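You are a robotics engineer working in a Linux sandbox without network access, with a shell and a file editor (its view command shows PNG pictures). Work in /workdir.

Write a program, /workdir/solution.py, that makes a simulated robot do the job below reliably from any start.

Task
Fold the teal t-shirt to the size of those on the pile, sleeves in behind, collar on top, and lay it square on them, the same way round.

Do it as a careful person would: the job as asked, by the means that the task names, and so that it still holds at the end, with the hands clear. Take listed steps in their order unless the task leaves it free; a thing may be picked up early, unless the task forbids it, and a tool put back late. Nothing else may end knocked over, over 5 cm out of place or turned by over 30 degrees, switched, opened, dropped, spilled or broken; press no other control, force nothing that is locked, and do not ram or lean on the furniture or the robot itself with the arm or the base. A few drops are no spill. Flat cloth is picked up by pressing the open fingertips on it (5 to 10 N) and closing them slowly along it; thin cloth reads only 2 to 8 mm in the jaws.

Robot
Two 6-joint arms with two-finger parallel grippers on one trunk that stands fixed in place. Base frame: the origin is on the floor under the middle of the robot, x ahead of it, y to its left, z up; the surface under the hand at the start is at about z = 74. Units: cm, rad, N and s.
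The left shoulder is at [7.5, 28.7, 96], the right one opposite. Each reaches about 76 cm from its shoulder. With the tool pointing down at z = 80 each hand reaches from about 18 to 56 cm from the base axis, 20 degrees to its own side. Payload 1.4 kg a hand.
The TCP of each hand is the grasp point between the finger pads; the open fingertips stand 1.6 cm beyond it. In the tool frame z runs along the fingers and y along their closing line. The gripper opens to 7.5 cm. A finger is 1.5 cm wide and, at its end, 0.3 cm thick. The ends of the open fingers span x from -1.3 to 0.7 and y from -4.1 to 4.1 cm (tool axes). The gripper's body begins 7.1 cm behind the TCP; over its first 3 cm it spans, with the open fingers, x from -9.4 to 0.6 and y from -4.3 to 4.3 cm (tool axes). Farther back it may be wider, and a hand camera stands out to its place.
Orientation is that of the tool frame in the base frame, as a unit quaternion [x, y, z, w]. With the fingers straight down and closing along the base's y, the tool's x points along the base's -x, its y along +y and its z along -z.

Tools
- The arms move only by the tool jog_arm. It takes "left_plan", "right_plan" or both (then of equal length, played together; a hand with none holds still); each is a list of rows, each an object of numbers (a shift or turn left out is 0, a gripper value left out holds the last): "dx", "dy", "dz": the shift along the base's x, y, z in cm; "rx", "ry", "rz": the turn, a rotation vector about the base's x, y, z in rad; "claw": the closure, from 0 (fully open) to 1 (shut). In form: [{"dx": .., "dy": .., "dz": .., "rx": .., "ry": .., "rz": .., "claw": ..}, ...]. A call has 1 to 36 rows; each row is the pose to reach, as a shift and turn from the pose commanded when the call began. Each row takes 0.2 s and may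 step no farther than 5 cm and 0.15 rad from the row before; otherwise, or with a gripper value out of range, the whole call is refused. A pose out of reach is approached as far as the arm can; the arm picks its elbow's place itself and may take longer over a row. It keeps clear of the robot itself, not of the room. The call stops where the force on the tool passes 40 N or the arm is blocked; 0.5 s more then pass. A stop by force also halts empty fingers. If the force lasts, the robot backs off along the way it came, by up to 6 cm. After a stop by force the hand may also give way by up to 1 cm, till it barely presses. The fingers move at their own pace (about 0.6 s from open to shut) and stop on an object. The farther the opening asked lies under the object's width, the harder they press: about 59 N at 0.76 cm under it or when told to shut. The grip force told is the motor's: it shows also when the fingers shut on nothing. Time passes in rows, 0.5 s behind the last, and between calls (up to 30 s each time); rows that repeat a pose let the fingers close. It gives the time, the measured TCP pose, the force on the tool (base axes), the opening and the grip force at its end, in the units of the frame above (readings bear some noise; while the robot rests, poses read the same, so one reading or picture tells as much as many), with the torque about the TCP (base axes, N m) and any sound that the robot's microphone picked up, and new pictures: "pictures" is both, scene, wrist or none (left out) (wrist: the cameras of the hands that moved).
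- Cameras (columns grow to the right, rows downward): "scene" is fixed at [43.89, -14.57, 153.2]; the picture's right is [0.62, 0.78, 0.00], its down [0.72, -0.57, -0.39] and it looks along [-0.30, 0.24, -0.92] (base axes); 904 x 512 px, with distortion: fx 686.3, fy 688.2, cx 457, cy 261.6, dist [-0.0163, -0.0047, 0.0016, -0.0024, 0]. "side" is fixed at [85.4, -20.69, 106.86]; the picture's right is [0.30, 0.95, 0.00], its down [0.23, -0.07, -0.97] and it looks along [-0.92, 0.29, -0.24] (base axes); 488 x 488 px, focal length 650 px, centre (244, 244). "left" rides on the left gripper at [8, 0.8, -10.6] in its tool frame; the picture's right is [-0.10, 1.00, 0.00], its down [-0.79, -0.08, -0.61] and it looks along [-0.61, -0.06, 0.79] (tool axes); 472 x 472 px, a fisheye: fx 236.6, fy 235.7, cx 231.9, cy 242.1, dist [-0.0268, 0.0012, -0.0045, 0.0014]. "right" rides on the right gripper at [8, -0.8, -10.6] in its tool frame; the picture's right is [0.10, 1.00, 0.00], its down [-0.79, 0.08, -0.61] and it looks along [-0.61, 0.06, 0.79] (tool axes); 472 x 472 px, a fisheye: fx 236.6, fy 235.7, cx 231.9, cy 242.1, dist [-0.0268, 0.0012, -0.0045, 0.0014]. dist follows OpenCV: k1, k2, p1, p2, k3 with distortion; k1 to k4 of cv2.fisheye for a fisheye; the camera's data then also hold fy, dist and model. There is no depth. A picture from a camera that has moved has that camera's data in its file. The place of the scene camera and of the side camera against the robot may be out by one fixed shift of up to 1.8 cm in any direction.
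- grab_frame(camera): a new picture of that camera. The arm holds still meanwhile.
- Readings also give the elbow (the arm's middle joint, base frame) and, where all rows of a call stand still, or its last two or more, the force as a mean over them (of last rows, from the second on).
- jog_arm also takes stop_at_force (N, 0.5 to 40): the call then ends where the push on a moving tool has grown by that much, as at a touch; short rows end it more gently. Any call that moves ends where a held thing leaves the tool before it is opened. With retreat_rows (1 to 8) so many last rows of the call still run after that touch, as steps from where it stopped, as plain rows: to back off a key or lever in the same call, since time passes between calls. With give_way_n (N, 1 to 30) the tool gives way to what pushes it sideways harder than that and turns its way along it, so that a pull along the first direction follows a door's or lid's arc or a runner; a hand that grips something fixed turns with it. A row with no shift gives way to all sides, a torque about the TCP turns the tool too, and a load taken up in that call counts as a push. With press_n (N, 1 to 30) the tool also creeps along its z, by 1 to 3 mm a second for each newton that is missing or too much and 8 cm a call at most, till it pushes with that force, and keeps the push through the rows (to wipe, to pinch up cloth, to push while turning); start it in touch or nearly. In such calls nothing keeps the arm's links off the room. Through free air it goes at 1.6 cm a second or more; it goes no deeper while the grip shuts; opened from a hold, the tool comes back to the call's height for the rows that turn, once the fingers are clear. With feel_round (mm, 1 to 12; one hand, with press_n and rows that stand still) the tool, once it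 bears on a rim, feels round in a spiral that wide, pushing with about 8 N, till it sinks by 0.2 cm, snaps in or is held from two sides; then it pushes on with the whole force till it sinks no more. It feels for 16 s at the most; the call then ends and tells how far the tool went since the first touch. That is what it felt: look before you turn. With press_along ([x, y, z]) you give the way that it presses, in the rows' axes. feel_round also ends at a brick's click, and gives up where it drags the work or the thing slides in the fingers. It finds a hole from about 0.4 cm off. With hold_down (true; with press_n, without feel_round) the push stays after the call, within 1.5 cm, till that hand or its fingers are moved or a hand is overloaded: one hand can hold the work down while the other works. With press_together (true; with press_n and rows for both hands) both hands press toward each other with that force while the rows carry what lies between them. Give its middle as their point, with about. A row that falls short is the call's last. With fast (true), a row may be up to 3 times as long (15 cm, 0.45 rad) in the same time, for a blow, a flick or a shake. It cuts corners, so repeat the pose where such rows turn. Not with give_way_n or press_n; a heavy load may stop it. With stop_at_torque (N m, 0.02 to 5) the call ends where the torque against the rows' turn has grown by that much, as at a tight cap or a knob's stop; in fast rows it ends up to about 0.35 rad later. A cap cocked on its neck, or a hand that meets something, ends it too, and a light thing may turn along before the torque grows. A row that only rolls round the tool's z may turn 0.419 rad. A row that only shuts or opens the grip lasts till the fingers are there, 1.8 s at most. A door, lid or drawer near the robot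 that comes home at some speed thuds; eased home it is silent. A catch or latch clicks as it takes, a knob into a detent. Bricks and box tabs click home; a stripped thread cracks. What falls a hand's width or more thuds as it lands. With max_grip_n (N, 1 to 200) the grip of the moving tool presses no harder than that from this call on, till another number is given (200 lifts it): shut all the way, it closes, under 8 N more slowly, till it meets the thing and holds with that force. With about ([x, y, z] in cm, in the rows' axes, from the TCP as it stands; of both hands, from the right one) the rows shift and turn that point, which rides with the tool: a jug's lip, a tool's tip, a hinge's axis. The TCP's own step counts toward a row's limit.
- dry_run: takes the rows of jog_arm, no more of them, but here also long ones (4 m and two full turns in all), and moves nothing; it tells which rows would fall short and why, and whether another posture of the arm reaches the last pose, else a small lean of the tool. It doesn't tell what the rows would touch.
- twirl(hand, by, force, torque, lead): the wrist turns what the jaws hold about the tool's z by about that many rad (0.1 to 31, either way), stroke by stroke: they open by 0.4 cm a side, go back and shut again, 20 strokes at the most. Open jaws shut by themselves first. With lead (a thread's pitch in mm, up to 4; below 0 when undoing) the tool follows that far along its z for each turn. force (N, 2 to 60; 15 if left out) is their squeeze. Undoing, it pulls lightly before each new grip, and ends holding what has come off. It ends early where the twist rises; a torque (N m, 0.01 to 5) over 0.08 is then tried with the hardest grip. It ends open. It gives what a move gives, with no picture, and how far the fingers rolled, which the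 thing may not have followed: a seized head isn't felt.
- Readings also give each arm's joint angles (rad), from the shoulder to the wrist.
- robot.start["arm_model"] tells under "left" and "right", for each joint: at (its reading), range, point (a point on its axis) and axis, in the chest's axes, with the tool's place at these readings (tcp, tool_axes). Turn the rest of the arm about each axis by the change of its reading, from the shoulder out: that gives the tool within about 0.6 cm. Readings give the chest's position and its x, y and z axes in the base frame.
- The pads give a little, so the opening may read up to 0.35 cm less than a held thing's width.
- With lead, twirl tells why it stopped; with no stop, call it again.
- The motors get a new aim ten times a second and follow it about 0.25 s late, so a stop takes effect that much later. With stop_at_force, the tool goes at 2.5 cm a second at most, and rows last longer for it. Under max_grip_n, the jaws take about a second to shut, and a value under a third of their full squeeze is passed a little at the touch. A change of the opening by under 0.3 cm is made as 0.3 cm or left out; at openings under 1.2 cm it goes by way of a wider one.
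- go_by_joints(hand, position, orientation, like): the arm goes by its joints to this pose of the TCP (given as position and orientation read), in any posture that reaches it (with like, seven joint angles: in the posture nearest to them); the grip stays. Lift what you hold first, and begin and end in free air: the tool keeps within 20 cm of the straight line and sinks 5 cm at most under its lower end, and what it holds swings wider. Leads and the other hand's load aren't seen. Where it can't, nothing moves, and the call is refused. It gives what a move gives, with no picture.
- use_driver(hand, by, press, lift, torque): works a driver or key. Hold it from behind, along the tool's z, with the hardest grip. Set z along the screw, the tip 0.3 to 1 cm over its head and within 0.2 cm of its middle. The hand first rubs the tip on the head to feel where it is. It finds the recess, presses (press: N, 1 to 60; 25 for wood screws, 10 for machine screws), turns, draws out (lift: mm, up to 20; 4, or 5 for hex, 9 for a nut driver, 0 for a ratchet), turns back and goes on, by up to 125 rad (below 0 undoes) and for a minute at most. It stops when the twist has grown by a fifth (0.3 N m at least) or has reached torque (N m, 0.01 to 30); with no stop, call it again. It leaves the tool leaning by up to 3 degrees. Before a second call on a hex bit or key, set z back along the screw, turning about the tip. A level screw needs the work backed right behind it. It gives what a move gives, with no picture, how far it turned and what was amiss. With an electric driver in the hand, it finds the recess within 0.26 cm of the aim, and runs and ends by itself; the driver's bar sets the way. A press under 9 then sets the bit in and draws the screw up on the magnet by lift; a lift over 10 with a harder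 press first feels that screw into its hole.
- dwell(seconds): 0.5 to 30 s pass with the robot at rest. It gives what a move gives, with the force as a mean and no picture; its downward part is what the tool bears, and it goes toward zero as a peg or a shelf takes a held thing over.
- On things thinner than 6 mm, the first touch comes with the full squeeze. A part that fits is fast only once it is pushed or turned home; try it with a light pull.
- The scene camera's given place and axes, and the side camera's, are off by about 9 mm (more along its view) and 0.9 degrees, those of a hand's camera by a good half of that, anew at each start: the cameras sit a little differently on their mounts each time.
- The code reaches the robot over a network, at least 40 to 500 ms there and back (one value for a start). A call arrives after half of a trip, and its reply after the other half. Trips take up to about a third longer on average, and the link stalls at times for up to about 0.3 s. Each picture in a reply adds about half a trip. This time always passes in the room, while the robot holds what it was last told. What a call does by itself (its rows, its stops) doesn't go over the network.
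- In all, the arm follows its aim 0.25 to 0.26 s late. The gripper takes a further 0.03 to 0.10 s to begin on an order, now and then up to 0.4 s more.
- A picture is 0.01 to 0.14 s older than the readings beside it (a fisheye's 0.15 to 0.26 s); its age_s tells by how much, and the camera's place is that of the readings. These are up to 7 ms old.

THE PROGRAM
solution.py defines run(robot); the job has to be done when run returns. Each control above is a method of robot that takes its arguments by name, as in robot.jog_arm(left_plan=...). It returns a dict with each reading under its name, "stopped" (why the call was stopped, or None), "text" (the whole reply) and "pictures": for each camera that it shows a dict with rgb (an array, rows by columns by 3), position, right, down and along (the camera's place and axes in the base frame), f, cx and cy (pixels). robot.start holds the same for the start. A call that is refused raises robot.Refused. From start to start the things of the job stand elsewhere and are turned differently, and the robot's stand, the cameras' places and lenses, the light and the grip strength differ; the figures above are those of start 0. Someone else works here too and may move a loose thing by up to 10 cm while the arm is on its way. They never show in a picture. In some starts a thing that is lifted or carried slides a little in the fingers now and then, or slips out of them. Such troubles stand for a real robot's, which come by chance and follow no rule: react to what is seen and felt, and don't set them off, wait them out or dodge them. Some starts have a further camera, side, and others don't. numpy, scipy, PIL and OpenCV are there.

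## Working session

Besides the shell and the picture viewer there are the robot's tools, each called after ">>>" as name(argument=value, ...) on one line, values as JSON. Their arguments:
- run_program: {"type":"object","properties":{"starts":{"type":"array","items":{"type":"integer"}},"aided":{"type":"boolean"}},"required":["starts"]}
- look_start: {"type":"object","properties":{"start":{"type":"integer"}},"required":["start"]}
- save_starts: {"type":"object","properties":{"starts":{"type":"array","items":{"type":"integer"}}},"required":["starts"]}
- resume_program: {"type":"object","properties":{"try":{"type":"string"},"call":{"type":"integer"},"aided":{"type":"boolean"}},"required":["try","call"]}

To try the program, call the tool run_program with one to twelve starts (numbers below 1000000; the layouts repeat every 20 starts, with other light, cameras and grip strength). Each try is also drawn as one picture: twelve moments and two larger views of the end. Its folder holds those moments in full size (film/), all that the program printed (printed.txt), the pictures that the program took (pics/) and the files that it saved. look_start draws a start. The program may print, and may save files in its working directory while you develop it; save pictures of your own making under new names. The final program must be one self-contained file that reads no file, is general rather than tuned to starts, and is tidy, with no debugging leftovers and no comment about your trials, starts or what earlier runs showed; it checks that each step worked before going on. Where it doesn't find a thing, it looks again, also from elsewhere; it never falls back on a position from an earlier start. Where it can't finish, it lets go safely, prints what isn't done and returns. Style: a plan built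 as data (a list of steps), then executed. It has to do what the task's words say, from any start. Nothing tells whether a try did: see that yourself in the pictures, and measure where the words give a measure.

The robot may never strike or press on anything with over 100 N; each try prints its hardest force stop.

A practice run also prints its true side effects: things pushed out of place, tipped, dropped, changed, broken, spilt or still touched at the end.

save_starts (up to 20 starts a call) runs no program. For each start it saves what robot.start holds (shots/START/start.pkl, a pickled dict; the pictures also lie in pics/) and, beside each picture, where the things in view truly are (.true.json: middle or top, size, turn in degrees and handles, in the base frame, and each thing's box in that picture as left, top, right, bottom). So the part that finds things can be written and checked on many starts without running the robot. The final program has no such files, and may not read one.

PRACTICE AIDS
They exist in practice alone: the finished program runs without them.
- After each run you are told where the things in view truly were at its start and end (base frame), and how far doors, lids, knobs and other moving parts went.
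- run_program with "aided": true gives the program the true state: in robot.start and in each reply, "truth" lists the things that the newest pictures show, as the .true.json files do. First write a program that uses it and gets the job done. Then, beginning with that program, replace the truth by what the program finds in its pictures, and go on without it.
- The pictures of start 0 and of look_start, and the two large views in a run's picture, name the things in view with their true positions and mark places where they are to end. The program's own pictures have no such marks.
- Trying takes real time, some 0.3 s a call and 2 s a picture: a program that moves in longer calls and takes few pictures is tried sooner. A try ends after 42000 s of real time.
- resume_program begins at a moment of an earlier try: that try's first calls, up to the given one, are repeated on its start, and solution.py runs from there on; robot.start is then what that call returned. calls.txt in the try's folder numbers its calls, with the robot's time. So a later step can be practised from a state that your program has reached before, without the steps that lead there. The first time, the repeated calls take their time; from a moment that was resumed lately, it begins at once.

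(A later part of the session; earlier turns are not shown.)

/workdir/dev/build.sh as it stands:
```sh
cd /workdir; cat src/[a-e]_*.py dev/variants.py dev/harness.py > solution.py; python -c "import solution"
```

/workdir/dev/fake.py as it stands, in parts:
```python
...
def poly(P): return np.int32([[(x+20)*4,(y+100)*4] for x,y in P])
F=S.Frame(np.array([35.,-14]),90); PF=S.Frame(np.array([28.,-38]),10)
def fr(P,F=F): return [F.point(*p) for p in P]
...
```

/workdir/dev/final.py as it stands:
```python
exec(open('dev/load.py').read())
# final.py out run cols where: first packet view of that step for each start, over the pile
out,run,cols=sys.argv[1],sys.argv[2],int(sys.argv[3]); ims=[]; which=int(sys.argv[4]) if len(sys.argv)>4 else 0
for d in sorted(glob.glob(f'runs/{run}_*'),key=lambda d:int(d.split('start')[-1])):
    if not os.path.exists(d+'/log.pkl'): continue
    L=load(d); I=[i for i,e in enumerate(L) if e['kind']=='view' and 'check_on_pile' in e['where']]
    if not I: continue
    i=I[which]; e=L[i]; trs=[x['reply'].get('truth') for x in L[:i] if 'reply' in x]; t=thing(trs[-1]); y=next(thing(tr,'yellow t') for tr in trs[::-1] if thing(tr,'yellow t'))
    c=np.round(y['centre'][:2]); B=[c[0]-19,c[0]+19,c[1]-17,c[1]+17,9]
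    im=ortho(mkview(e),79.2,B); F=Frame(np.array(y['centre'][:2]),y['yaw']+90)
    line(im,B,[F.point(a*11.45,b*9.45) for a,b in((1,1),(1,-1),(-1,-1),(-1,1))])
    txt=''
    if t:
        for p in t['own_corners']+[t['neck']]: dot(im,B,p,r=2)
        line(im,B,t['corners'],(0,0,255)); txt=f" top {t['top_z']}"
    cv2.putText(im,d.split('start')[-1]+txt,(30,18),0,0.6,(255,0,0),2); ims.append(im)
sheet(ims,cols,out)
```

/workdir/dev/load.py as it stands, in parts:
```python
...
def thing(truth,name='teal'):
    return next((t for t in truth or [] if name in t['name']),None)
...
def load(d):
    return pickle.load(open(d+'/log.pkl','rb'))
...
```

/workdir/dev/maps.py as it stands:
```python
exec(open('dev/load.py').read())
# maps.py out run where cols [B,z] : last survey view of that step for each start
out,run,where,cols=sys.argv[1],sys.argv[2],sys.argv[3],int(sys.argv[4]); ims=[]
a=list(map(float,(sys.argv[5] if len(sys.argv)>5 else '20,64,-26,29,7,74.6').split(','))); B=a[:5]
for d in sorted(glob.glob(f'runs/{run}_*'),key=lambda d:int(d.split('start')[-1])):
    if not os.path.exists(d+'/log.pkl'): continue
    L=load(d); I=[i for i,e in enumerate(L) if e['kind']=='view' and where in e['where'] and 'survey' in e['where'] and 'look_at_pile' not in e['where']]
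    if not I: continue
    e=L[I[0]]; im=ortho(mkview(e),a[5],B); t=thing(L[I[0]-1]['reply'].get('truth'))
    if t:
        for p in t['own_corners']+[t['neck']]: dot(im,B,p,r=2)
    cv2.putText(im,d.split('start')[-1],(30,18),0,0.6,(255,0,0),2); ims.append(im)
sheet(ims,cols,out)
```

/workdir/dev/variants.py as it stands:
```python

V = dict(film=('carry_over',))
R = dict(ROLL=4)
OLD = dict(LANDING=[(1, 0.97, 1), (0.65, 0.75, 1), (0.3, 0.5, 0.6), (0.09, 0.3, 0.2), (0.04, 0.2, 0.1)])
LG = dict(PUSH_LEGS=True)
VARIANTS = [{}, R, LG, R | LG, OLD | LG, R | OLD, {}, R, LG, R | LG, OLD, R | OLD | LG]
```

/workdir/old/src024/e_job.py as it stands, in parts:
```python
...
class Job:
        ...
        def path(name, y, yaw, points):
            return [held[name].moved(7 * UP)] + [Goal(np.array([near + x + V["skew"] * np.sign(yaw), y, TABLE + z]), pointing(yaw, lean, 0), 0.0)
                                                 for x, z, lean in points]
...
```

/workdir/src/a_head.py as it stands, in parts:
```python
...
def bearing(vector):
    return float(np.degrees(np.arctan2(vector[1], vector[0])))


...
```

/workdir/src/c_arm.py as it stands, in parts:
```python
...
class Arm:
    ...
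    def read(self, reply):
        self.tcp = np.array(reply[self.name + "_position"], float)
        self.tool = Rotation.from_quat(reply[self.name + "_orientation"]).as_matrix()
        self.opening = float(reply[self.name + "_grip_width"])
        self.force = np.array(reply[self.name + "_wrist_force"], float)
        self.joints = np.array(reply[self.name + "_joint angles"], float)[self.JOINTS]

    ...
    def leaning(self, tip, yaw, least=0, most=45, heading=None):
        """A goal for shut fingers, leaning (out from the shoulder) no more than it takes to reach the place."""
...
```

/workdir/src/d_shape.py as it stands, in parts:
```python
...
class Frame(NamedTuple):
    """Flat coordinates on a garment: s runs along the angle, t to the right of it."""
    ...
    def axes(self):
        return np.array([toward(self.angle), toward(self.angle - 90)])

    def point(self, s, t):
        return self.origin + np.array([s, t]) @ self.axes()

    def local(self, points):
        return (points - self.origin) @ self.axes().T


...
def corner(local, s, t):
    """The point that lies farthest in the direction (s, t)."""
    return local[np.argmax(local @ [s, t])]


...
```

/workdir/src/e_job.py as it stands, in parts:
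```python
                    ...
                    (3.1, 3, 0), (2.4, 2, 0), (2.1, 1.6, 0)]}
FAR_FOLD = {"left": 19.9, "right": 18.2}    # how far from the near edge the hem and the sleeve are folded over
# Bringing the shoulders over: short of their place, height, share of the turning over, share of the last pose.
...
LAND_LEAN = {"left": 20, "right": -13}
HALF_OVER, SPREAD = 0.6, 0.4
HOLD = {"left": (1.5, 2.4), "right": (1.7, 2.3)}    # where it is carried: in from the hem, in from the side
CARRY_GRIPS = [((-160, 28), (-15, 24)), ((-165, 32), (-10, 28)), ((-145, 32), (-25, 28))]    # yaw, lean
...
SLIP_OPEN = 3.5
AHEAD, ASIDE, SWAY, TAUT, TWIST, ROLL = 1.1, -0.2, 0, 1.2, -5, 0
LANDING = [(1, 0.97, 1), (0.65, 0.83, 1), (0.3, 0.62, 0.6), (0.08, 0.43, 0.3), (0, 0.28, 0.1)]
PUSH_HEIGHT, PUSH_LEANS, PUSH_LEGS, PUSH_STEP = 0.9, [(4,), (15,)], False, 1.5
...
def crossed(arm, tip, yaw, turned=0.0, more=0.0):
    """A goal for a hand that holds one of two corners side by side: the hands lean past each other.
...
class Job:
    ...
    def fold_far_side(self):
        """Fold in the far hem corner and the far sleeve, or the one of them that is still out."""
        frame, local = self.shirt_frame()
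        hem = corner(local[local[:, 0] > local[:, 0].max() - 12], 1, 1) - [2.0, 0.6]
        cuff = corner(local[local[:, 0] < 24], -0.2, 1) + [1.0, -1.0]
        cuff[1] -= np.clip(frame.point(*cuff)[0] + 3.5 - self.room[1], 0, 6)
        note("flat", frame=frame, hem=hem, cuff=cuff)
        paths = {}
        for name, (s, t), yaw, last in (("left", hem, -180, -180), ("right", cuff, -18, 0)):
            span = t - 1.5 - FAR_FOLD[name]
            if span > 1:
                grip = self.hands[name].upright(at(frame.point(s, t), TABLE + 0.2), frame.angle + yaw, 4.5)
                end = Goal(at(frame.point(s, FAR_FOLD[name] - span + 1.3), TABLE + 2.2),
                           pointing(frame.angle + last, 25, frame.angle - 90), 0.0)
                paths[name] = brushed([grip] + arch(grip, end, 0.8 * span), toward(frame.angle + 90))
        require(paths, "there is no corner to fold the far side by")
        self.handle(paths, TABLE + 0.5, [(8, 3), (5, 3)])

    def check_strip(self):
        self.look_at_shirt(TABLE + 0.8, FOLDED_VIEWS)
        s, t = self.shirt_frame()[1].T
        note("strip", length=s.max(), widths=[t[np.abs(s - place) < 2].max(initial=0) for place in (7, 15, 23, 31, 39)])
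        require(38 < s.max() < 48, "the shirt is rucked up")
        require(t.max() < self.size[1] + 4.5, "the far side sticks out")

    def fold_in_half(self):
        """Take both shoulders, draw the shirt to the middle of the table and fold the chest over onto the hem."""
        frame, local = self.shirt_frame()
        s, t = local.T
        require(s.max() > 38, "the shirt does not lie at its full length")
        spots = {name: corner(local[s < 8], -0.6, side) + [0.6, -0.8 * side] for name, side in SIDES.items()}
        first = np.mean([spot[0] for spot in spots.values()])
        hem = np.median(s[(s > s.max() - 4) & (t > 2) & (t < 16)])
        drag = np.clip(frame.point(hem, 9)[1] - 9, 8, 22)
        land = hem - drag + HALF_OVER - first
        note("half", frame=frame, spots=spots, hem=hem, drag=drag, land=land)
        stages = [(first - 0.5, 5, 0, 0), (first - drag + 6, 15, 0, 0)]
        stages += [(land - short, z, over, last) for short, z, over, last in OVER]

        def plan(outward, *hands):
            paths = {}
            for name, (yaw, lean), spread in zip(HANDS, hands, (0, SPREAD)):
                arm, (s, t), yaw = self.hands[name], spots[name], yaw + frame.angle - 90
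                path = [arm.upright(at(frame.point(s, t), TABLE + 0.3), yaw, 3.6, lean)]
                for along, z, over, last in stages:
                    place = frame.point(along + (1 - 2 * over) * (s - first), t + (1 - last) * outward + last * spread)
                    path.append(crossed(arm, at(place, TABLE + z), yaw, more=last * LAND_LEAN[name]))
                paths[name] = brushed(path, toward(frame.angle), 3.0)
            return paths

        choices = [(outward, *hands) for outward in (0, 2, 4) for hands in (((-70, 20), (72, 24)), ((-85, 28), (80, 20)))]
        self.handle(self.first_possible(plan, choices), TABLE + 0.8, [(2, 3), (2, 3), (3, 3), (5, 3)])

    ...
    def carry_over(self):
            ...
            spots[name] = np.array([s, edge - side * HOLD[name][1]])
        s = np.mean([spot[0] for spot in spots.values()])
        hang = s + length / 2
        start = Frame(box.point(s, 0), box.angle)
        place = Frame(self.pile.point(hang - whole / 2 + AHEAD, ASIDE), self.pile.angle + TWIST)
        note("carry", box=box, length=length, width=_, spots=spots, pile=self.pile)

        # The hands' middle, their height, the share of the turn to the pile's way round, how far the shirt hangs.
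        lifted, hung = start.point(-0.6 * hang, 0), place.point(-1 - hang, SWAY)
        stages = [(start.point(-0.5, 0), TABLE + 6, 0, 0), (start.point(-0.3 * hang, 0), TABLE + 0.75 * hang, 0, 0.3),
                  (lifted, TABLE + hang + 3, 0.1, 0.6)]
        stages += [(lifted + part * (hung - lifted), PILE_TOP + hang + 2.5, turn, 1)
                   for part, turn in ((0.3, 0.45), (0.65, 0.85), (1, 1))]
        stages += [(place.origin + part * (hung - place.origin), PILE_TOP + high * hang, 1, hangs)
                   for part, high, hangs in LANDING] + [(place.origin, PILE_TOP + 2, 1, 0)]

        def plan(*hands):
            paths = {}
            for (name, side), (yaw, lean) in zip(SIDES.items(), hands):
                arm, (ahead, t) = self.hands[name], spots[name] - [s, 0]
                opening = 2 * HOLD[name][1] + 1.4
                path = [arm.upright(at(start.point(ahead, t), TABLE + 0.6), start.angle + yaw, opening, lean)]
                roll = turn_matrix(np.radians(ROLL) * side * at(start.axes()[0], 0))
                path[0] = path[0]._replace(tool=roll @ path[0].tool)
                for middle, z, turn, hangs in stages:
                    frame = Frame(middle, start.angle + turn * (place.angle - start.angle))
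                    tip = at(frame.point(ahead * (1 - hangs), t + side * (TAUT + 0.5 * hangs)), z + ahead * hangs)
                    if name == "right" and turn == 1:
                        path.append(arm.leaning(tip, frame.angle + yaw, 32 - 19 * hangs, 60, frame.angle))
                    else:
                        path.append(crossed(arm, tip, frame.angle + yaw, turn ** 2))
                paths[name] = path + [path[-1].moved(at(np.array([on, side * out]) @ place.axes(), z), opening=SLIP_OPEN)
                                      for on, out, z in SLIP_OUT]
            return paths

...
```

```bash
cd /workdir; python dev/res.py 026; python dev/final.py view/f.jpg 026 4; python dev/hd.py 026; python dev/sl.py 026 | sed "s/('\(....\)', \[[0-9]*\])/\1/g"; grep "# placed\|# halved\|# trouble" runs/026_*/log.txt | sed 's/runs.026_start//; s/.log.txt//' | cut -c1-100 | grep -v trouble
```

```text
3843 v0 w [0.65, 0.79] top 83.0 err FL,FR,NR,NL -1.8,-0.5 -0.6,-0.0  2.0, 1.2  1.3, 0.4 | neck 10.4, 1.3 z78.3 | own  6.1,-5.4  4.9, 4.5 -2.5, 0.7  1.1,-0.4
3868 v1 w [0.65, 0.87] top 83.3 err FL,FR,NR,NL -0.7, 1.4 -0.6, 0.5  3.1, 1.0  1.5, 0.9 | neck 10.9, 2.1 z78.3 | own  7.1,-4.3  6.1, 3.8  3.0,-4.8  0.0, 0.8
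3891 v2 w [0.59, 0.63] top 82.8 err FL,FR,NR,NL -0.4, 0.4 -0.1,-0.5  0.9,-1.3  2.8,-1.2 | neck 11.7, 1.4 z78.3 | own  5.7,-5.6  5.9, 4.4  2.4,-4.2  0.4,-0.7
3917 v3 w [0.51, 0.85] top 82.1 err FL,FR,NR,NL -1.4, 0.4 -0.5,-0.1  1.9, 1.1  0.7, 1.3 | neck 11.3, 1.0 z78.3 | own  6.1,-4.4  6.0, 5.7  1.9,-4.6  0.7, 1.8
3920 v4 w [0.69, 0.69] top 82.5 err FL,FR,NR,NL -0.4, 1.9 -1.6, 1.2  1.3,-0.0  1.7,-0.1 | neck 10.6, 2.4 z78.3 | own  8.1,-5.0  6.1, 4.2  3.3,-3.3  0.4, 1.3
3946 v5 w [0.69, 0.82] top 82.6 err FL,FR,NR,NL -0.7, 2.0  1.3,-2.5  0.9,-1.1  2.3, 0.4 | neck 11.5, 1.3 z78.3 | own  5.9,-5.3  5.5, 3.4  1.6,-6.1  1.2, 2.9
3961 v6 w [0.88, 0.56] top 81.9 err FL,FR,NR,NL -1.6,-1.5 -0.6,-1.2  1.1,-0.8  1.5,-1.6 | neck 10.5,-1.0 z78.3 | own  7.0,-7.2  4.5, 3.8  1.8,-3.0 -0.3,-3.8
3987 v7 w [0.48, 0.77] top 83.2 err FL,FR,NR,NL -1.2, 0.5 -0.1,-1.2  3.4, 1.3  1.3, 1.6 | neck 10.9, 0.6 z78.3 | own  6.9,-4.1  5.1, 3.8  1.3, 5.5  1.3, 0.9
4009 v8 w [0.63, 0.67] top 82.1 err FL,FR,NR,NL -0.3, 0.1 -0.7,-0.1  1.5,-0.9  3.4,-0.8 | neck 11.3, 0.8 z78.3 | own  6.1,-5.3  5.3, 1.8  3.5,-4.9  1.4,-0.4
4039 v9 w [0.76, 0.8] top 82.9 err FL,FR,NR,NL -1.5, 0.8  0.0,-0.6  2.0,-0.2  1.2, 0.8 | neck 11.5, 2.4 z78.3 | own  4.7,-4.4  5.3, 6.3  1.4,-5.3  1.6, 2.2
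4053 v10 w [0.69, 0.83] top 81.9 err FL,FR,NR,NL -1.0, 0.1 -1.9, 1.2  1.0, 1.1  0.8, 1.3 | neck 10.7, 0.4 z78.3 | own  6.9,-1.7  6.7, 7.5  1.3, 0.0 -1.9,-5.2
4070 v11 w [0.49, 0.66] top 82.2 err FL,FR,NR,NL -1.5,-0.2 -0.9,-0.2  1.2, 0.2  0.9,-0.8 | neck 10.5, 0.6 z78.3 | own  5.6,-5.2  5.8, 4.9 -1.2,-2.2  1.3,-1.3
026 3843 a 4.5 b 5.3 | L in 1.5 down 1.9 w 0.65>0.63 sag  4 | R in 1.8 (top 2.8) down 1.8 w 0.79>0.76 sag  4  [[[-160, 28], [-15, 24]]]
026 3868 a 5.2 b 3.4 | L in 2.1 down 2.1 w 0.65>0.61 sag  4 | R in 0.3 (top 2.0) down 1.8 w 0.87>0.87 sag  2  [[[-160, 28], [-15, 24]]]
026 3891 a 4.9 b 3.6 | L in 2.3 down 1.8 w 0.59>0.59 sag  3 | R in -0.0 (top 1.9) down 2.2 w 0.63>0.63 sag  3  [[[-160, 28], [-15, 24]]]
026 3917 a 4.8 b 4.7 | L in 2.2 down 1.5 w 0.51>0.51 sag  3 | R in 1.3 (top 0.3) down 1.8 w 0.85>0.83 sag  3  [[[-160, 28], [-15, 24]]]
026 3920 a 4.5 b 4.4 | L in 2.6 down 3.1 w 0.69>0.66 sag  3 | R in 0.4 (top 2.4) down 2.2 w 0.69>0.68 sag  3  [[[-160, 28], [-15, 24]]]
026 3946 a 4.2 b 5.0 | L in 1.8 down 2.1 w 0.69>0.66 sag  2 | R in 2.3 (top 2.0) down 1.6 w 0.82>0.82 sag  3  [[[-160, 28], [-15, 24]]]
026 3961 a 4.5 b 4.8 | L in 1.5 down 2.8 w 0.88>0.56 sag  2 | R in 0.6 (top 2.0) down 1.7 w 0.56>0.48 sag  4  [[[-160, 28], [-15, 24]]]
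026 3987 a 4.6 b 6.1 | L in 1.2 down 2.3 w 0.48>0.46 sag  4 | R in 2.5 (top 0.8) down 1.5 w 0.77>0.77 sag  3  [[[-160, 28], [-15, 24]]]
026 4009 a 5.0 b 5.9 | L in 2.1 down 1.5 w 0.63>0.63 sag  1 | R in 0.6 (top 2.3) down 1.8 w 0.67>0.63 sag  4  [[[-160, 28], [-15, 24]]]
026 4039 a 5.1 b 3.6 | L in 2.0 down 1.2 w 0.76>0.74 sag  2 | R in 2.3 (top 0.5) down 1.3 w 0.80>0.78 sag  2  [[[-160, 28], [-15, 24]]]
026 4053 a 6.4 b 3.9 | L in 0.3 down 2.1 w 0.69>0.68 sag  4 | R in 3.5 (top 2.3) down 2.2 w 0.83>0.81 sag  1  [[[-160, 28], [-15, 24]]]
026 4070 a 5.0 b 1.5 | L in 1.6 down 1.2 w 0.49>0.49 sag  2 | R in -0.7 (top 2.3) down 2.1 w 0.66>0.63 sag  3  [[[-160, 28], [-15, 24]]]
3843  Y(48.0,-37.9,-32) W-Y(-0.6,-0.6,-2) | brin Y(48.6,-23.7,12) W-Y(1.0,0.0,1) | brin Y(48.4,-22.4,15) W-Y(0.9,0.1,1) | put_ Y(47.1,-35.9,-35) W-Y(0.1,-0.6,9) || end off Y 2.2 W 1.6
3868  Y(38.4,-49.8,-15) W-Y(-0.2,-0.1,-2) | brin Y(39.4,-28.3,11) W-Y(0.1,-0.5,-1) | put_ Y(39.1,-48.4,-16) W-Y(-0.1,0.2,0) || end off Y 1.6 W 1.2
3891  Y(50.4,-49.9,3) W-Y(0.1,-0.4,-2) | brin Y(47.0,-25.6,14) W-Y(0.9,1.0,-7) | brin Y(45.5,-22.7,26) W-Y(0.6,1.5,-7) | put_ Y(51.9,-48.8,9) W-Y(1.0,-0.7,-5) || end off Y 1.9 W 2.8
3917  Y(40.4,-47.6,16) W-Y(0.0,-0.8,-2) | brin Y(36.3,-28.2,7) W-Y(0.1,-0.4,-1) | put_ Y(40.6,-46.9,16) W-Y(0.2,-0.3,0) || end off Y 0.7 W 0.5
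3920  Y(45.3,-38.8,-12) W-Y(-0.2,0.0,-2) | brin Y(44.8,-26.2,20) W-Y(-0.2,-0.2,-5) | put_ Y(45.4,-37.4,-13) W-Y(-0.3,0.3,-2) || end off Y 1.4 W 1.2
3946  Y(44.9,-46.7,-5) W-Y(-0.2,0.1,-3) | brin Y(42.9,-28.5,21) W-Y(-0.2,0.0,-2) | put_ Y(44.8,-45.4,-7) W-Y(-0.1,0.6,-2) || end off Y 1.3 W 0.8
3961  Y(37.7,-45.8,11) W-Y(0.2,-1.0,-2) | brin Y(36.0,-27.7,7) W-Y(-0.1,-0.4,-1) | put_ Y(37.7,-45.5,12) W-Y(0.1,-1.5,-4) || end off Y 0.3 W 0.8
3987  Y(32.5,-40.8,19) W-Y(-0.0,-0.5,-3) | brin Y(31.4,-31.8,3) W-Y(0.0,-0.2,0) | put_ Y(32.7,-39.6,14) W-Y(-0.0,-0.3,-1) || end off Y 1.2 W 1.0
4009  Y(47.8,-35.4,13) W-Y(0.1,-0.9,-2) | brin Y(44.3,-26.1,25) W-Y(-0.4,0.3,-2) | put_ Y(47.5,-35.1,13) W-Y(0.1,-0.7,-3) || end off Y 0.4 W 0.3
4039  Y(40.2,-39.7,-22) W-Y(-0.5,-0.7,-2) | brin Y(41.8,-28.8,20) W-Y(-0.1,-0.1,-3) | put_ Y(40.8,-39.1,-24) W-Y(-0.6,-0.3,-4) || end off Y 0.8 W 0.5
4053  Y(45.6,-40.3,-1) W-Y(-0.2,-0.2,-2) | brin Y(43.3,-27.5,19) W-Y(0.0,0.0,-1) | put_ Y(45.6,-39.3,-1) W-Y(-0.1,0.1,-1) || end off Y 1.0 W 0.7
4070  Y(45.3,-40.6,16) W-Y(0.1,-0.7,-2) | brin Y(40.9,-27.4,18) W-Y(-0.1,-0.0,-1) || end off Y 13.9 W 13.3
3843:  # halved {'length': 22.75, 'width': 21.25}
3843:  # placed {'beneath': [[0.21, -0.04], -2.0], 'excess': [-2.48, 2.11]}
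3868:  # halved {'length': 22.04, 'width': 20.02}
3868:  # placed {'beneath': [[-0.17, -0.02], -2.0], 'excess': [-3.26, 1.74]}
3891:  # halved {'length': 23.0, 'width': 20.0}
3891:  # placed {'beneath': [[-0.06, 1.21], 3.0], 'excess': [-2.55, 2.13]}
3917:  # halved {'length': 22.96, 'width': 20.11}
3917:  # placed {'beneath': [[0.58, -0.73], -2.0], 'excess': [-1.87, 1.03]}
3920:  # halved {'length': 22.38, 'width': 20.58}
3920:  # placed {'beneath': [[0.55, -0.28], 3.0], 'excess': [-1.97, 1.49]}
3946:  # halved {'length': 23.21, 'width': 18.91}
3946:  # placed {'beneath': [[0.3, -0.14], 0.0], 'excess': [-1.74, -0.39]}
3961:  # halved {'length': 22.21, 'width': 21.2}
3961:  # placed {'beneath': [[0.81, 1.19], -1.0], 'excess': [-1.91, 1.66]}
3987:  # halved {'length': 22.93, 'width': 19.55}
3987:  # placed {'beneath': [[-0.09, -0.15], -5.0], 'excess': [-2.63, 1.17]}
4009:  # halved {'length': 22.82, 'width': 20.99}
4009:  # placed {'beneath': [[-0.08, 0.59], 3.0], 'excess': [-2.49, 1.89]}
4039:  # halved {'length': 23.25, 'width': 19.57}
4039:  # placed {'beneath': [[0.03, -0.53], -1.0], 'excess': [-2.65, 0.38]}
4053:  # halved {'length': 22.1, 'width': 20.85}
4053:  # placed {'beneath': [[0.8, -0.29], 2.0], 'excess': [-2.1, 1.57]}
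4070:  # halved {'length': 22.28, 'width': 20.66}
4070:  # placed {'beneath': [[0.93, 0.41], 1.0], 'excess': [-1.07, 1.63]}
```

View /workdir/view/f.jpg

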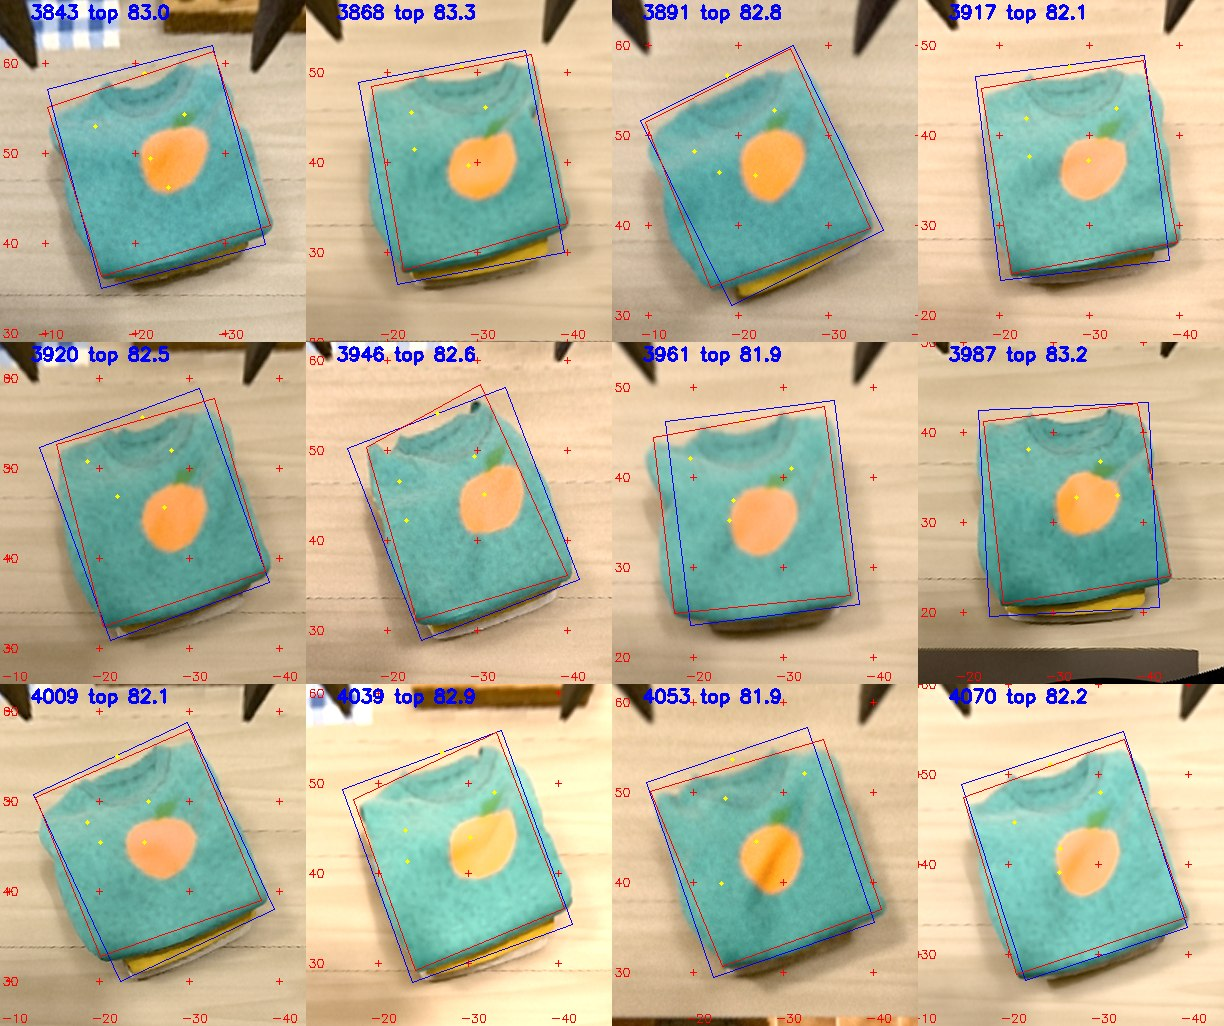

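```bash
cd /workdir && cat > dev/ln.py <<'E'
exec(open('dev/load.py').read())
# ln.py RUN: true lengths on the table and on the pile
def dims(t,ang):
    F=Frame(np.array(t['centre'][:2]),ang); c=F.local(np.array(t['corners'])[:,:2]); c=np.array([corner(c,a,b) for a,b in((1,-1),(1,1),(-1,1),(-1,-1))])
    F=Frame(c[2:].mean(0)@F.axes()+F.origin,ang-bearing((c[:2].mean(0)-c[2:].mean(0))))
    c=F.local(np.array(t['corners'])[:,:2]); c=np.array([corner(c,a,b) for a,b in((1,-1),(1,1),(-1,1),(-1,-1))])
    n=F.local(np.array(t['neck'][:2])); h=F.local(np.array(t['own_corners'])[:2,:2])
    return 'L %.1f R %.1f neck %.1f,%4.1f hem %.1f w %.1f/%.1f'%(c[0,0]-c[3,0],c[1,0]-c[2,0],*n,h[:,0].mean(),c[1,1]-c[0,1],c[2,1]-c[3,1])
for run in sys.argv[1:]:
  for d in sorted(glob.glob(f'runs/{run}_*'),key=lambda d:int(d.split('start')[-1])):
    if not os.path.exists(d+'/log.pkl'): continue
    L=load(d); tr=lambda i: next(thing(x['reply'].get('truth')) for x in L[:i][::-1] if 'reply' in x and thing(x['reply'].get('truth')))
    K=[i for i,e in enumerate(L) if e.get('tag')=='carry']; P=[i for i,e in enumerate(L) if e.get('tag')=='placed']
    if not K or not P: continue
    n=int(d.split('start')[-1]); a,b=tr(K[0]),tr(P[0])
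    print(n,'v%d'%((n//20)%12),'len %.1f'%L[K[0]]['length'],'| table',dims(a,90),'h %.1f'%(a['top_z']-74),'| pile',dims(b,L[K[0]]['pile'][1]),'h %.1f'%(b['top_z']-78.2))
E
python dev/ln.py 026 025; python dev/zw.py 250 right,left 1,2,3,4 026_start3868 026_start4070
```

```text
3843 v0 len 22.8 | table L 21.9 R 22.1 neck 22.5, 1.8 hem 16.9 w 19.0/19.5 h 3.3 | pile L 19.7 R 20.3 neck 20.1, 1.6 hem 15.3 w 19.4/19.6 h 4.8
3868 v1 len 22.0 | table L 20.4 R 21.1 neck 21.4, 1.4 hem 17.2 w 17.1/19.1 h 3.5 | pile L 20.7 R 19.1 neck 20.0, 1.2 hem 15.7 w 18.0/19.0 h 5.1
3891 v2 len 23.0 | table L 22.0 R 22.6 neck 22.7, 0.8 hem 16.9 w 16.2/18.8 h 4.8 | pile L 19.7 R 21.9 neck 21.4, 1.4 hem 15.4 w 18.0/18.9 h 4.6
3917 v3 len 23.0 | table L 21.7 R 22.9 neck 22.9, 1.3 hem 17.0 w 17.3/18.9 h 3.8 | pile L 20.9 R 20.5 neck 21.4, 0.9 hem 16.2 w 18.4/18.7 h 3.9
3920 v4 len 22.4 | table L 21.0 R 21.5 neck 21.8, 1.0 hem 17.8 w 17.7/19.0 h 3.5 | pile L 20.9 R 20.0 neck 20.7, 0.8 hem 17.0 w 18.2/19.0 h 4.3
3946 v5 len 23.2 | table L 21.1 R 24.0 neck 22.7, 2.6 hem 16.4 w 14.6/17.7 h 4.0 | pile L 19.9 R 23.3 neck 21.3, 1.6 hem 15.6 w 14.4/17.5 h 4.4
3961 v6 len 22.2 | table L 20.8 R 21.8 neck 22.0, 1.0 hem 17.6 w 19.1/18.8 h 3.7 | pile L 19.7 R 21.2 neck 20.6, 0.3 hem 15.9 w 19.3/19.7 h 3.7
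3987 v7 len 22.9 | table L 20.7 R 22.7 neck 21.9, 1.0 hem 16.7 w 16.2/18.5 h 4.3 | pile L 20.4 R 19.6 neck 20.0, 1.0 hem 15.2 w 17.2/18.7 h 5.0
4009 v8 len 22.8 | table L 21.2 R 22.0 neck 22.4, 1.0 hem 16.7 w 18.8/19.1 h 3.8 | pile L 19.1 R 20.7 neck 20.4, 0.8 hem 14.7 w 18.7/18.9 h 3.9
4039 v9 len 23.2 | table L 22.5 R 24.4 neck 23.2, 2.8 hem 16.4 w 15.1/17.8 h 3.9 | pile L 20.2 R 20.9 neck 21.3, 2.3 hem 14.8 w 17.5/17.9 h 4.7
4053 v10 len 22.1 | table L 21.2 R 21.2 neck 21.8, 0.8 hem 17.6 w 18.3/18.8 h 4.0 | pile L 21.1 R 19.9 neck 21.3,-0.2 hem 17.3 w 20.0/18.7 h 3.7
4070 v11 len 22.3 | table L 21.4 R 21.1 neck 22.1, 1.0 hem 16.7 w 18.5/19.8 h 3.5 | pile L 20.5 R 20.9 neck 21.0, 0.8 hem 16.1 w 18.9/20.0 h 4.0
3601 v0 len 22.2 | table L 21.6 R 21.8 neck 22.0, 0.7 hem 17.0 w 18.6/20.1 h 3.2 | pile L 20.1 R 21.3 neck 21.1, 0.1 hem 10.6 w 19.0/17.3 h 4.8
3623 v1 len 22.8 | table L 22.0 R 21.9 neck 22.5, 0.6 hem 16.6 w 18.8/18.9 h 4.1 | pile L 20.2 R 21.5 neck 20.9, 0.3 hem 15.8 w 19.3/18.8 h 4.2
3645 v2 len 22.2 | table L 21.7 R 21.2 neck 21.8, 1.7 hem 16.5 w 18.8/19.7 h 3.6 | pile L 20.7 R 20.4 neck 20.6, 1.9 hem 15.5 w 18.7/19.9 h 3.7
3666 v3 len 24.1 | table L 21.5 R 24.5 neck 23.2, 2.2 hem 16.2 w 15.2/17.4 h 3.6 | pile L 20.1 R 20.7 neck 19.3, 1.6 hem 14.6 w 14.4/18.3 h 3.9
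3688 v4 len 22.2 | table L 21.4 R 21.2 neck 21.5, 1.5 hem 17.1 w 16.4/17.9 h 3.9 | pile L 20.5 R 21.6 neck 21.1, 1.7 hem 16.4 w 18.0/18.6 h 3.9
3711 v5 len 23.0 | table L 21.5 R 22.6 neck 22.8, 0.5 hem 16.8 w 18.5/19.1 h 4.0 | pile L 17.5 R 19.7 neck 19.7, 0.7 hem 9.4 w 18.6/15.2 h 5.7
3734 v6 len 22.3 | table L 21.0 R 21.4 neck 21.6, 1.7 hem 16.7 w 18.7/18.6 h 3.8 | pile L 20.1 R 20.9 neck 20.9, 1.2 hem 15.4 w 18.6/18.6 h 3.8
3757 v7 len 23.8 | table L 21.9 R 22.5 neck 23.3, 1.3 hem 16.1 w 18.0/18.5 h 3.8 | pile L 20.2 R 19.4 neck 14.6, 0.2 hem 14.0 w 15.3/18.5 h 4.3
3776 v8 len 22.2 | table L 20.5 R 21.9 neck 21.6, 1.6 hem 16.9 w 18.1/18.8 h 3.7 | pile L 19.8 R 20.5 neck 20.9, 1.3 hem 16.1 w 19.4/18.8 h 4.2
3787 v9 len 23.5 | table L 22.0 R 22.7 neck 22.9, 1.2 hem 15.9 w 16.2/18.7 h 3.8 | pile L 20.8 R 19.4 neck 18.8,-0.0 hem 8.2 w 17.4/15.3 h 5.5
3812 v10 len 22.5 | table L 21.4 R 21.2 neck 22.0, 0.3 hem 17.2 w 19.7/19.8 h 3.9 | pile L 19.6 R 21.2 neck 20.7, 0.2 hem 16.6 w 21.5/19.9 h 4.1
3820 v11 len 23.6 | table L 21.7 R 22.7 neck 23.2, 1.8 hem 16.3 w 18.6/18.5 h 3.7 | pile L 19.3 R 19.7 neck 16.6, 1.3 hem 15.0 w 16.7/18.7 h 4.2
```

View /workdir/view/s.jpg

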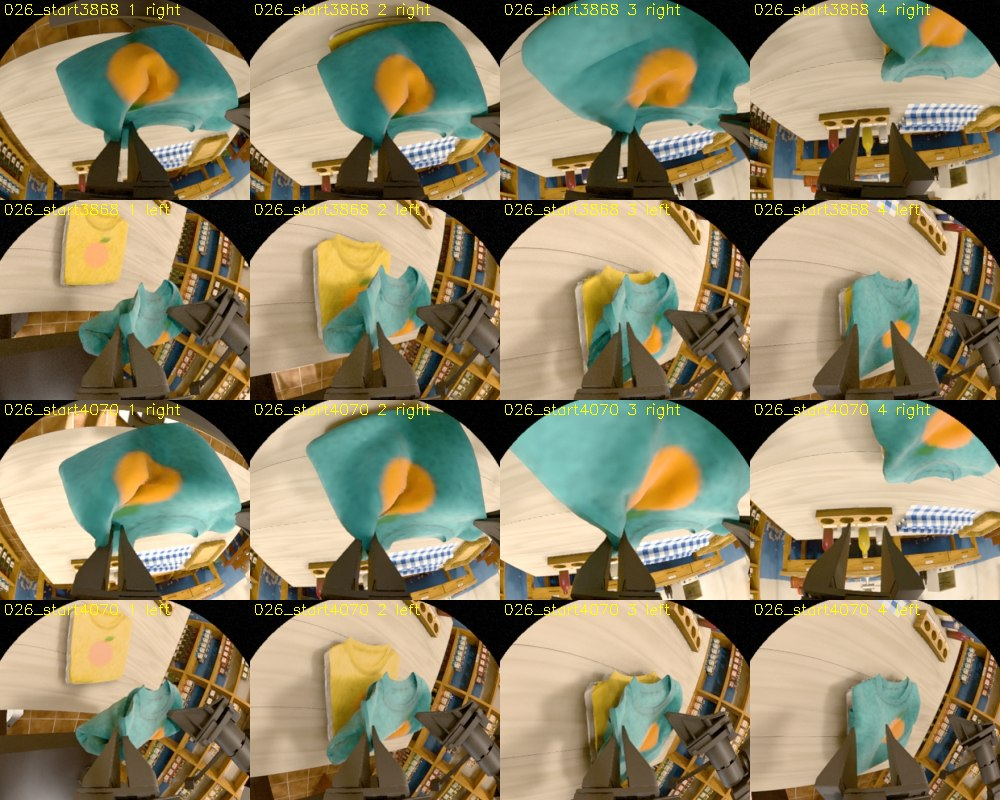

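```bash
cd /workdir && python dev/maps.py view/m.jpg 026 check_strip 4 22,52,-20,30,6.5,74.8; grep "# strip\|# flat" runs/026_*/log.txt | sed 's/runs.026_start//; s/.log.txt//' | cut -c1-130
```

```text
3843:  # flat {'frame': [[26.02, -16.73], 89.93], 'hem': [40.52, 25.58], 'cuff': [10.28, 33.97]}
3843:  # strip {'length': 43.75, 'widths': [18.67, 18.5, 18.57, 19.09, 18.48]}
3868:  # flat {'frame': [[27.07, -17.13], 90.57], 'hem': [39.64, 24.25], 'cuff': [11.06, 32.03]}
3868:  # strip {'length': 43.11, 'widths': [18.05, 17.91, 17.64, 18.47, 18.61]}
3891:  # flat {'frame': [[26.5, -17.25], 90.0], 'hem': [40.5, 25.15], 'cuff': [11.75, 33.5]}
3891:  # strip {'length': 43.57, 'widths': [18.6, 18.53, 18.38, 18.78, 18.29]}
3917:  # flat {'frame': [[24.5, -17.5], 90.0], 'hem': [40.5, 25.4], 'cuff': [11.0, 33.25]}
3917:  # strip {'length': 43.39, 'widths': [18.38, 18.39, 18.54, 19.07, 19.35]}
3920:  # flat {'frame': [[26.71, -17.31], 91.27], 'hem': [39.74, 25.37], 'cuff': [9.55, 32.99]}
3920:  # strip {'length': 43.5, 'widths': [18.0, 18.0, 18.0, 18.25, 18.0]}
3946:  # flat {'frame': [[26.84, -17.98], 91.82], 'hem': [40.18, 25.41], 'cuff': [12.14, 33.53]}
3946:  # strip {'length': 43.75, 'widths': [16.75, 17.0, 17.0, 17.75, 18.5]}
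3961:  # flat {'frame': [[26.35, -17.55], 92.35], 'hem': [38.52, 25.24], 'cuff': [9.93, 31.09]}
3961:  # strip {'length': 43.25, 'widths': [18.5, 18.25, 18.0, 18.5, 18.25]}
3987:  # flat {'frame': [[25.24, -17.56], 91.25], 'hem': [40.49, 26.1], 'cuff': [9.8, 28.23]}
3987:  # strip {'length': 44.14, 'widths': [17.89, 17.99, 18.09, 18.43, 18.5]}
4009:  # flat {'frame': [[26.94, -17.3], 91.23], 'hem': [40.24, 25.87], 'cuff': [10.06, 33.26]}
4009:  # strip {'length': 43.61, 'widths': [17.82, 17.97, 18.12, 18.49, 18.63]}
4039:  # flat {'frame': [[25.19, -16.6], 89.39], 'hem': [39.61, 24.27], 'cuff': [10.97, 31.95]}
4039:  # strip {'length': 43.02, 'widths': [17.59, 17.58, 17.61, 18.26, 18.95]}
4053:  # flat {'frame': [[28.94, -16.55], 92.63], 'hem': [39.49, 23.64], 'cuff': [10.65, 29.79]}
4053:  # strip {'length': 44.01, 'widths': [17.73, 17.74, 18.0, 18.5, 19.01]}
4070:  # flat {'frame': [[27.13, -17.17], 90.71], 'hem': [39.62, 24.03], 'cuff': [10.75, 32.74]}
4070:  # strip {'length': 43.47, 'widths': [19.11, 18.76, 18.47, 18.8, 19.66]}
```

View /workdir/view/m.jpg

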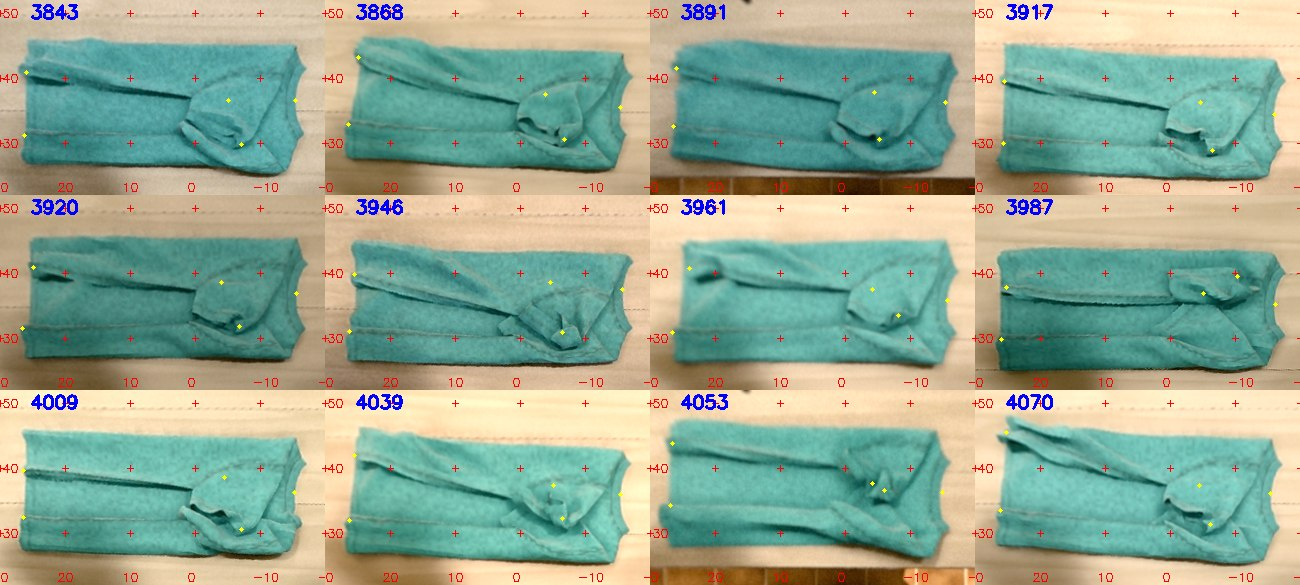

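```bash
cd /workdir && python - <<'E'
def sub(f,a,b):
    s=open(f).read(); assert s.count(a)==1,(f,a,s.count(a)); open(f,'w').write(s.replace(a,b))
J='src/e_job.py'
sub(J,'FAR_FOLD = {"left": 19.9, "right": 18.2}','FAR_FOLD = {"left": 19.8, "right": 18.4}')
sub(J,'HALF_OVER, SPREAD = 0.6, 0.4','HALF_OVER, SPREAD = 2.3, 0.4')
sub(J,"[1] - 9, 8, 22)","[1] - 8, 8, 22)")
sub(J,'''            span = t - 1.5 - FAR_FOLD[name]
            if span > 1:
''','''            span = max(t - 1.5 - FAR_FOLD[name], 3.5)
            if t > self.size[1] + 1.5:
''')
sub(J,"frame.point(s, FAR_FOLD[name] - span + 1.3)","frame.point(s, t - 2 * span - 0.2)")
sub(J,"self.size[1] + 4.5","self.size[1] + 3")
sub(J,'''AHEAD, ASIDE, SWAY, TAUT, TWIST, ROLL = 1.1, -0.2, 0, 1.2, -5, 0
LANDING = [(1, 0.97, 1), (0.65, 0.83, 1), (0.3, 0.62, 0.6), (0.08, 0.43, 0.3), (0, 0.28, 0.1)]''','''AHEAD, ASIDE, SWAY, TAUT, TWIST, ROLL = 0.8, -0.3, 0, 1.2, -4.5, 4
LANDING = [(1, 0.97, 1), (0.65, 0.75, 1), (0.3, 0.5, 0.6), (0.09, 0.3, 0.2), (0.04, 0.2, 0.1)]
BACK, PITCH, HEADING = 1, 32, -65''')
sub(J,"place.point(-1 - hang, SWAY)","place.point(-BACK - hang, SWAY)")
sub(J,"32 - 19 * hangs, 60","PITCH + (13 - PITCH) * hangs, 60")
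sub(J,'''                    else:
                        path.append(crossed(''','''                    elif turn == 1 and HEADING != -65:
                        path.append(arm.leaning(tip, frame.angle + yaw, 38, 70, HEADING + (-65 - HEADING) * hangs))
                    else:
                        path.append(crossed(''')
sub(J,'HOLD = {"left": (1.5, 2.4), "right": (1.7, 2.3)}','HOLD = {"left": (1.2, 2.4), "right": (1.4, 2.3)}')
open('dev/variants.py','w').write('''
V = dict(film=('carry_over',))
P = dict(PITCH=48, HEADING=-38)
PULL = dict(BACK=2, LANDING=[(1, 0.97, 1), (0.68, 0.83, 1), (0.38, 0.62, 0.6), (0.19, 0.43, 0.3), (0.13, 0.16, 0.1)])
VARIANTS = [{}, P, PULL, P | PULL]
''')
E
sh dev/build.sh; python dev/fake.py 3900 100000 | grep -v "# miss\|# dry\|dry_run\|grab_frame\|jog_arm\|slip" | cut -c1-200 | head -5;  sed -i 's/np.array(\[28.,-38\]),10)/np.array([28.,-32]),10)/' dev/fake.py; python dev/fake.py 3900 100000 | grep -v "# miss\|# dry\|dry_run\|grab_frame\|jog_arm\|slip" | cut -c1-200 | tail -5
```

```text
Not done: slide the pile into reach of both hands (the pile is out of the left hand's reach).
Not done: lay the shirt square on the pile (an earlier step failed).
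  # variant {'film': ['carry_over'], 'PITCH': 48, 'HEADING': -38, 'BACK': 2, 'LANDING': [[1, 0.97, 1], [0.68, 0.83, 1], [0.38, 0.62, 0.6], [0.19, 0.43, 0.3], [0.13, 0.16, 0.1]]}
  # pile {'pile': [[37.76, -36.03], 8.54], 'size': [21.57, 17.99]}
  # place {'near': 28.0, 'shoulder': -14.0, 'room': [19.25, 82.75]}
  # carry {'box': [[34.5, -0.37], 90.0], 'length': 21.25, 'width': 18.5, 'spots': {'left': [5.99, -6.85], 'right': [5.79, 6.95]}, 'pile': [[37.74, -30.08], 7.97]}
  # chosen {'choice': [[-160, 28], [-15, 24]]}
  # held {'widths': {'left': 0.3, 'right': 0.3}}
  # placed {'beneath': [[1.25, 0.02], -2.0], 'excess': [-1.97, -2.43]}
```

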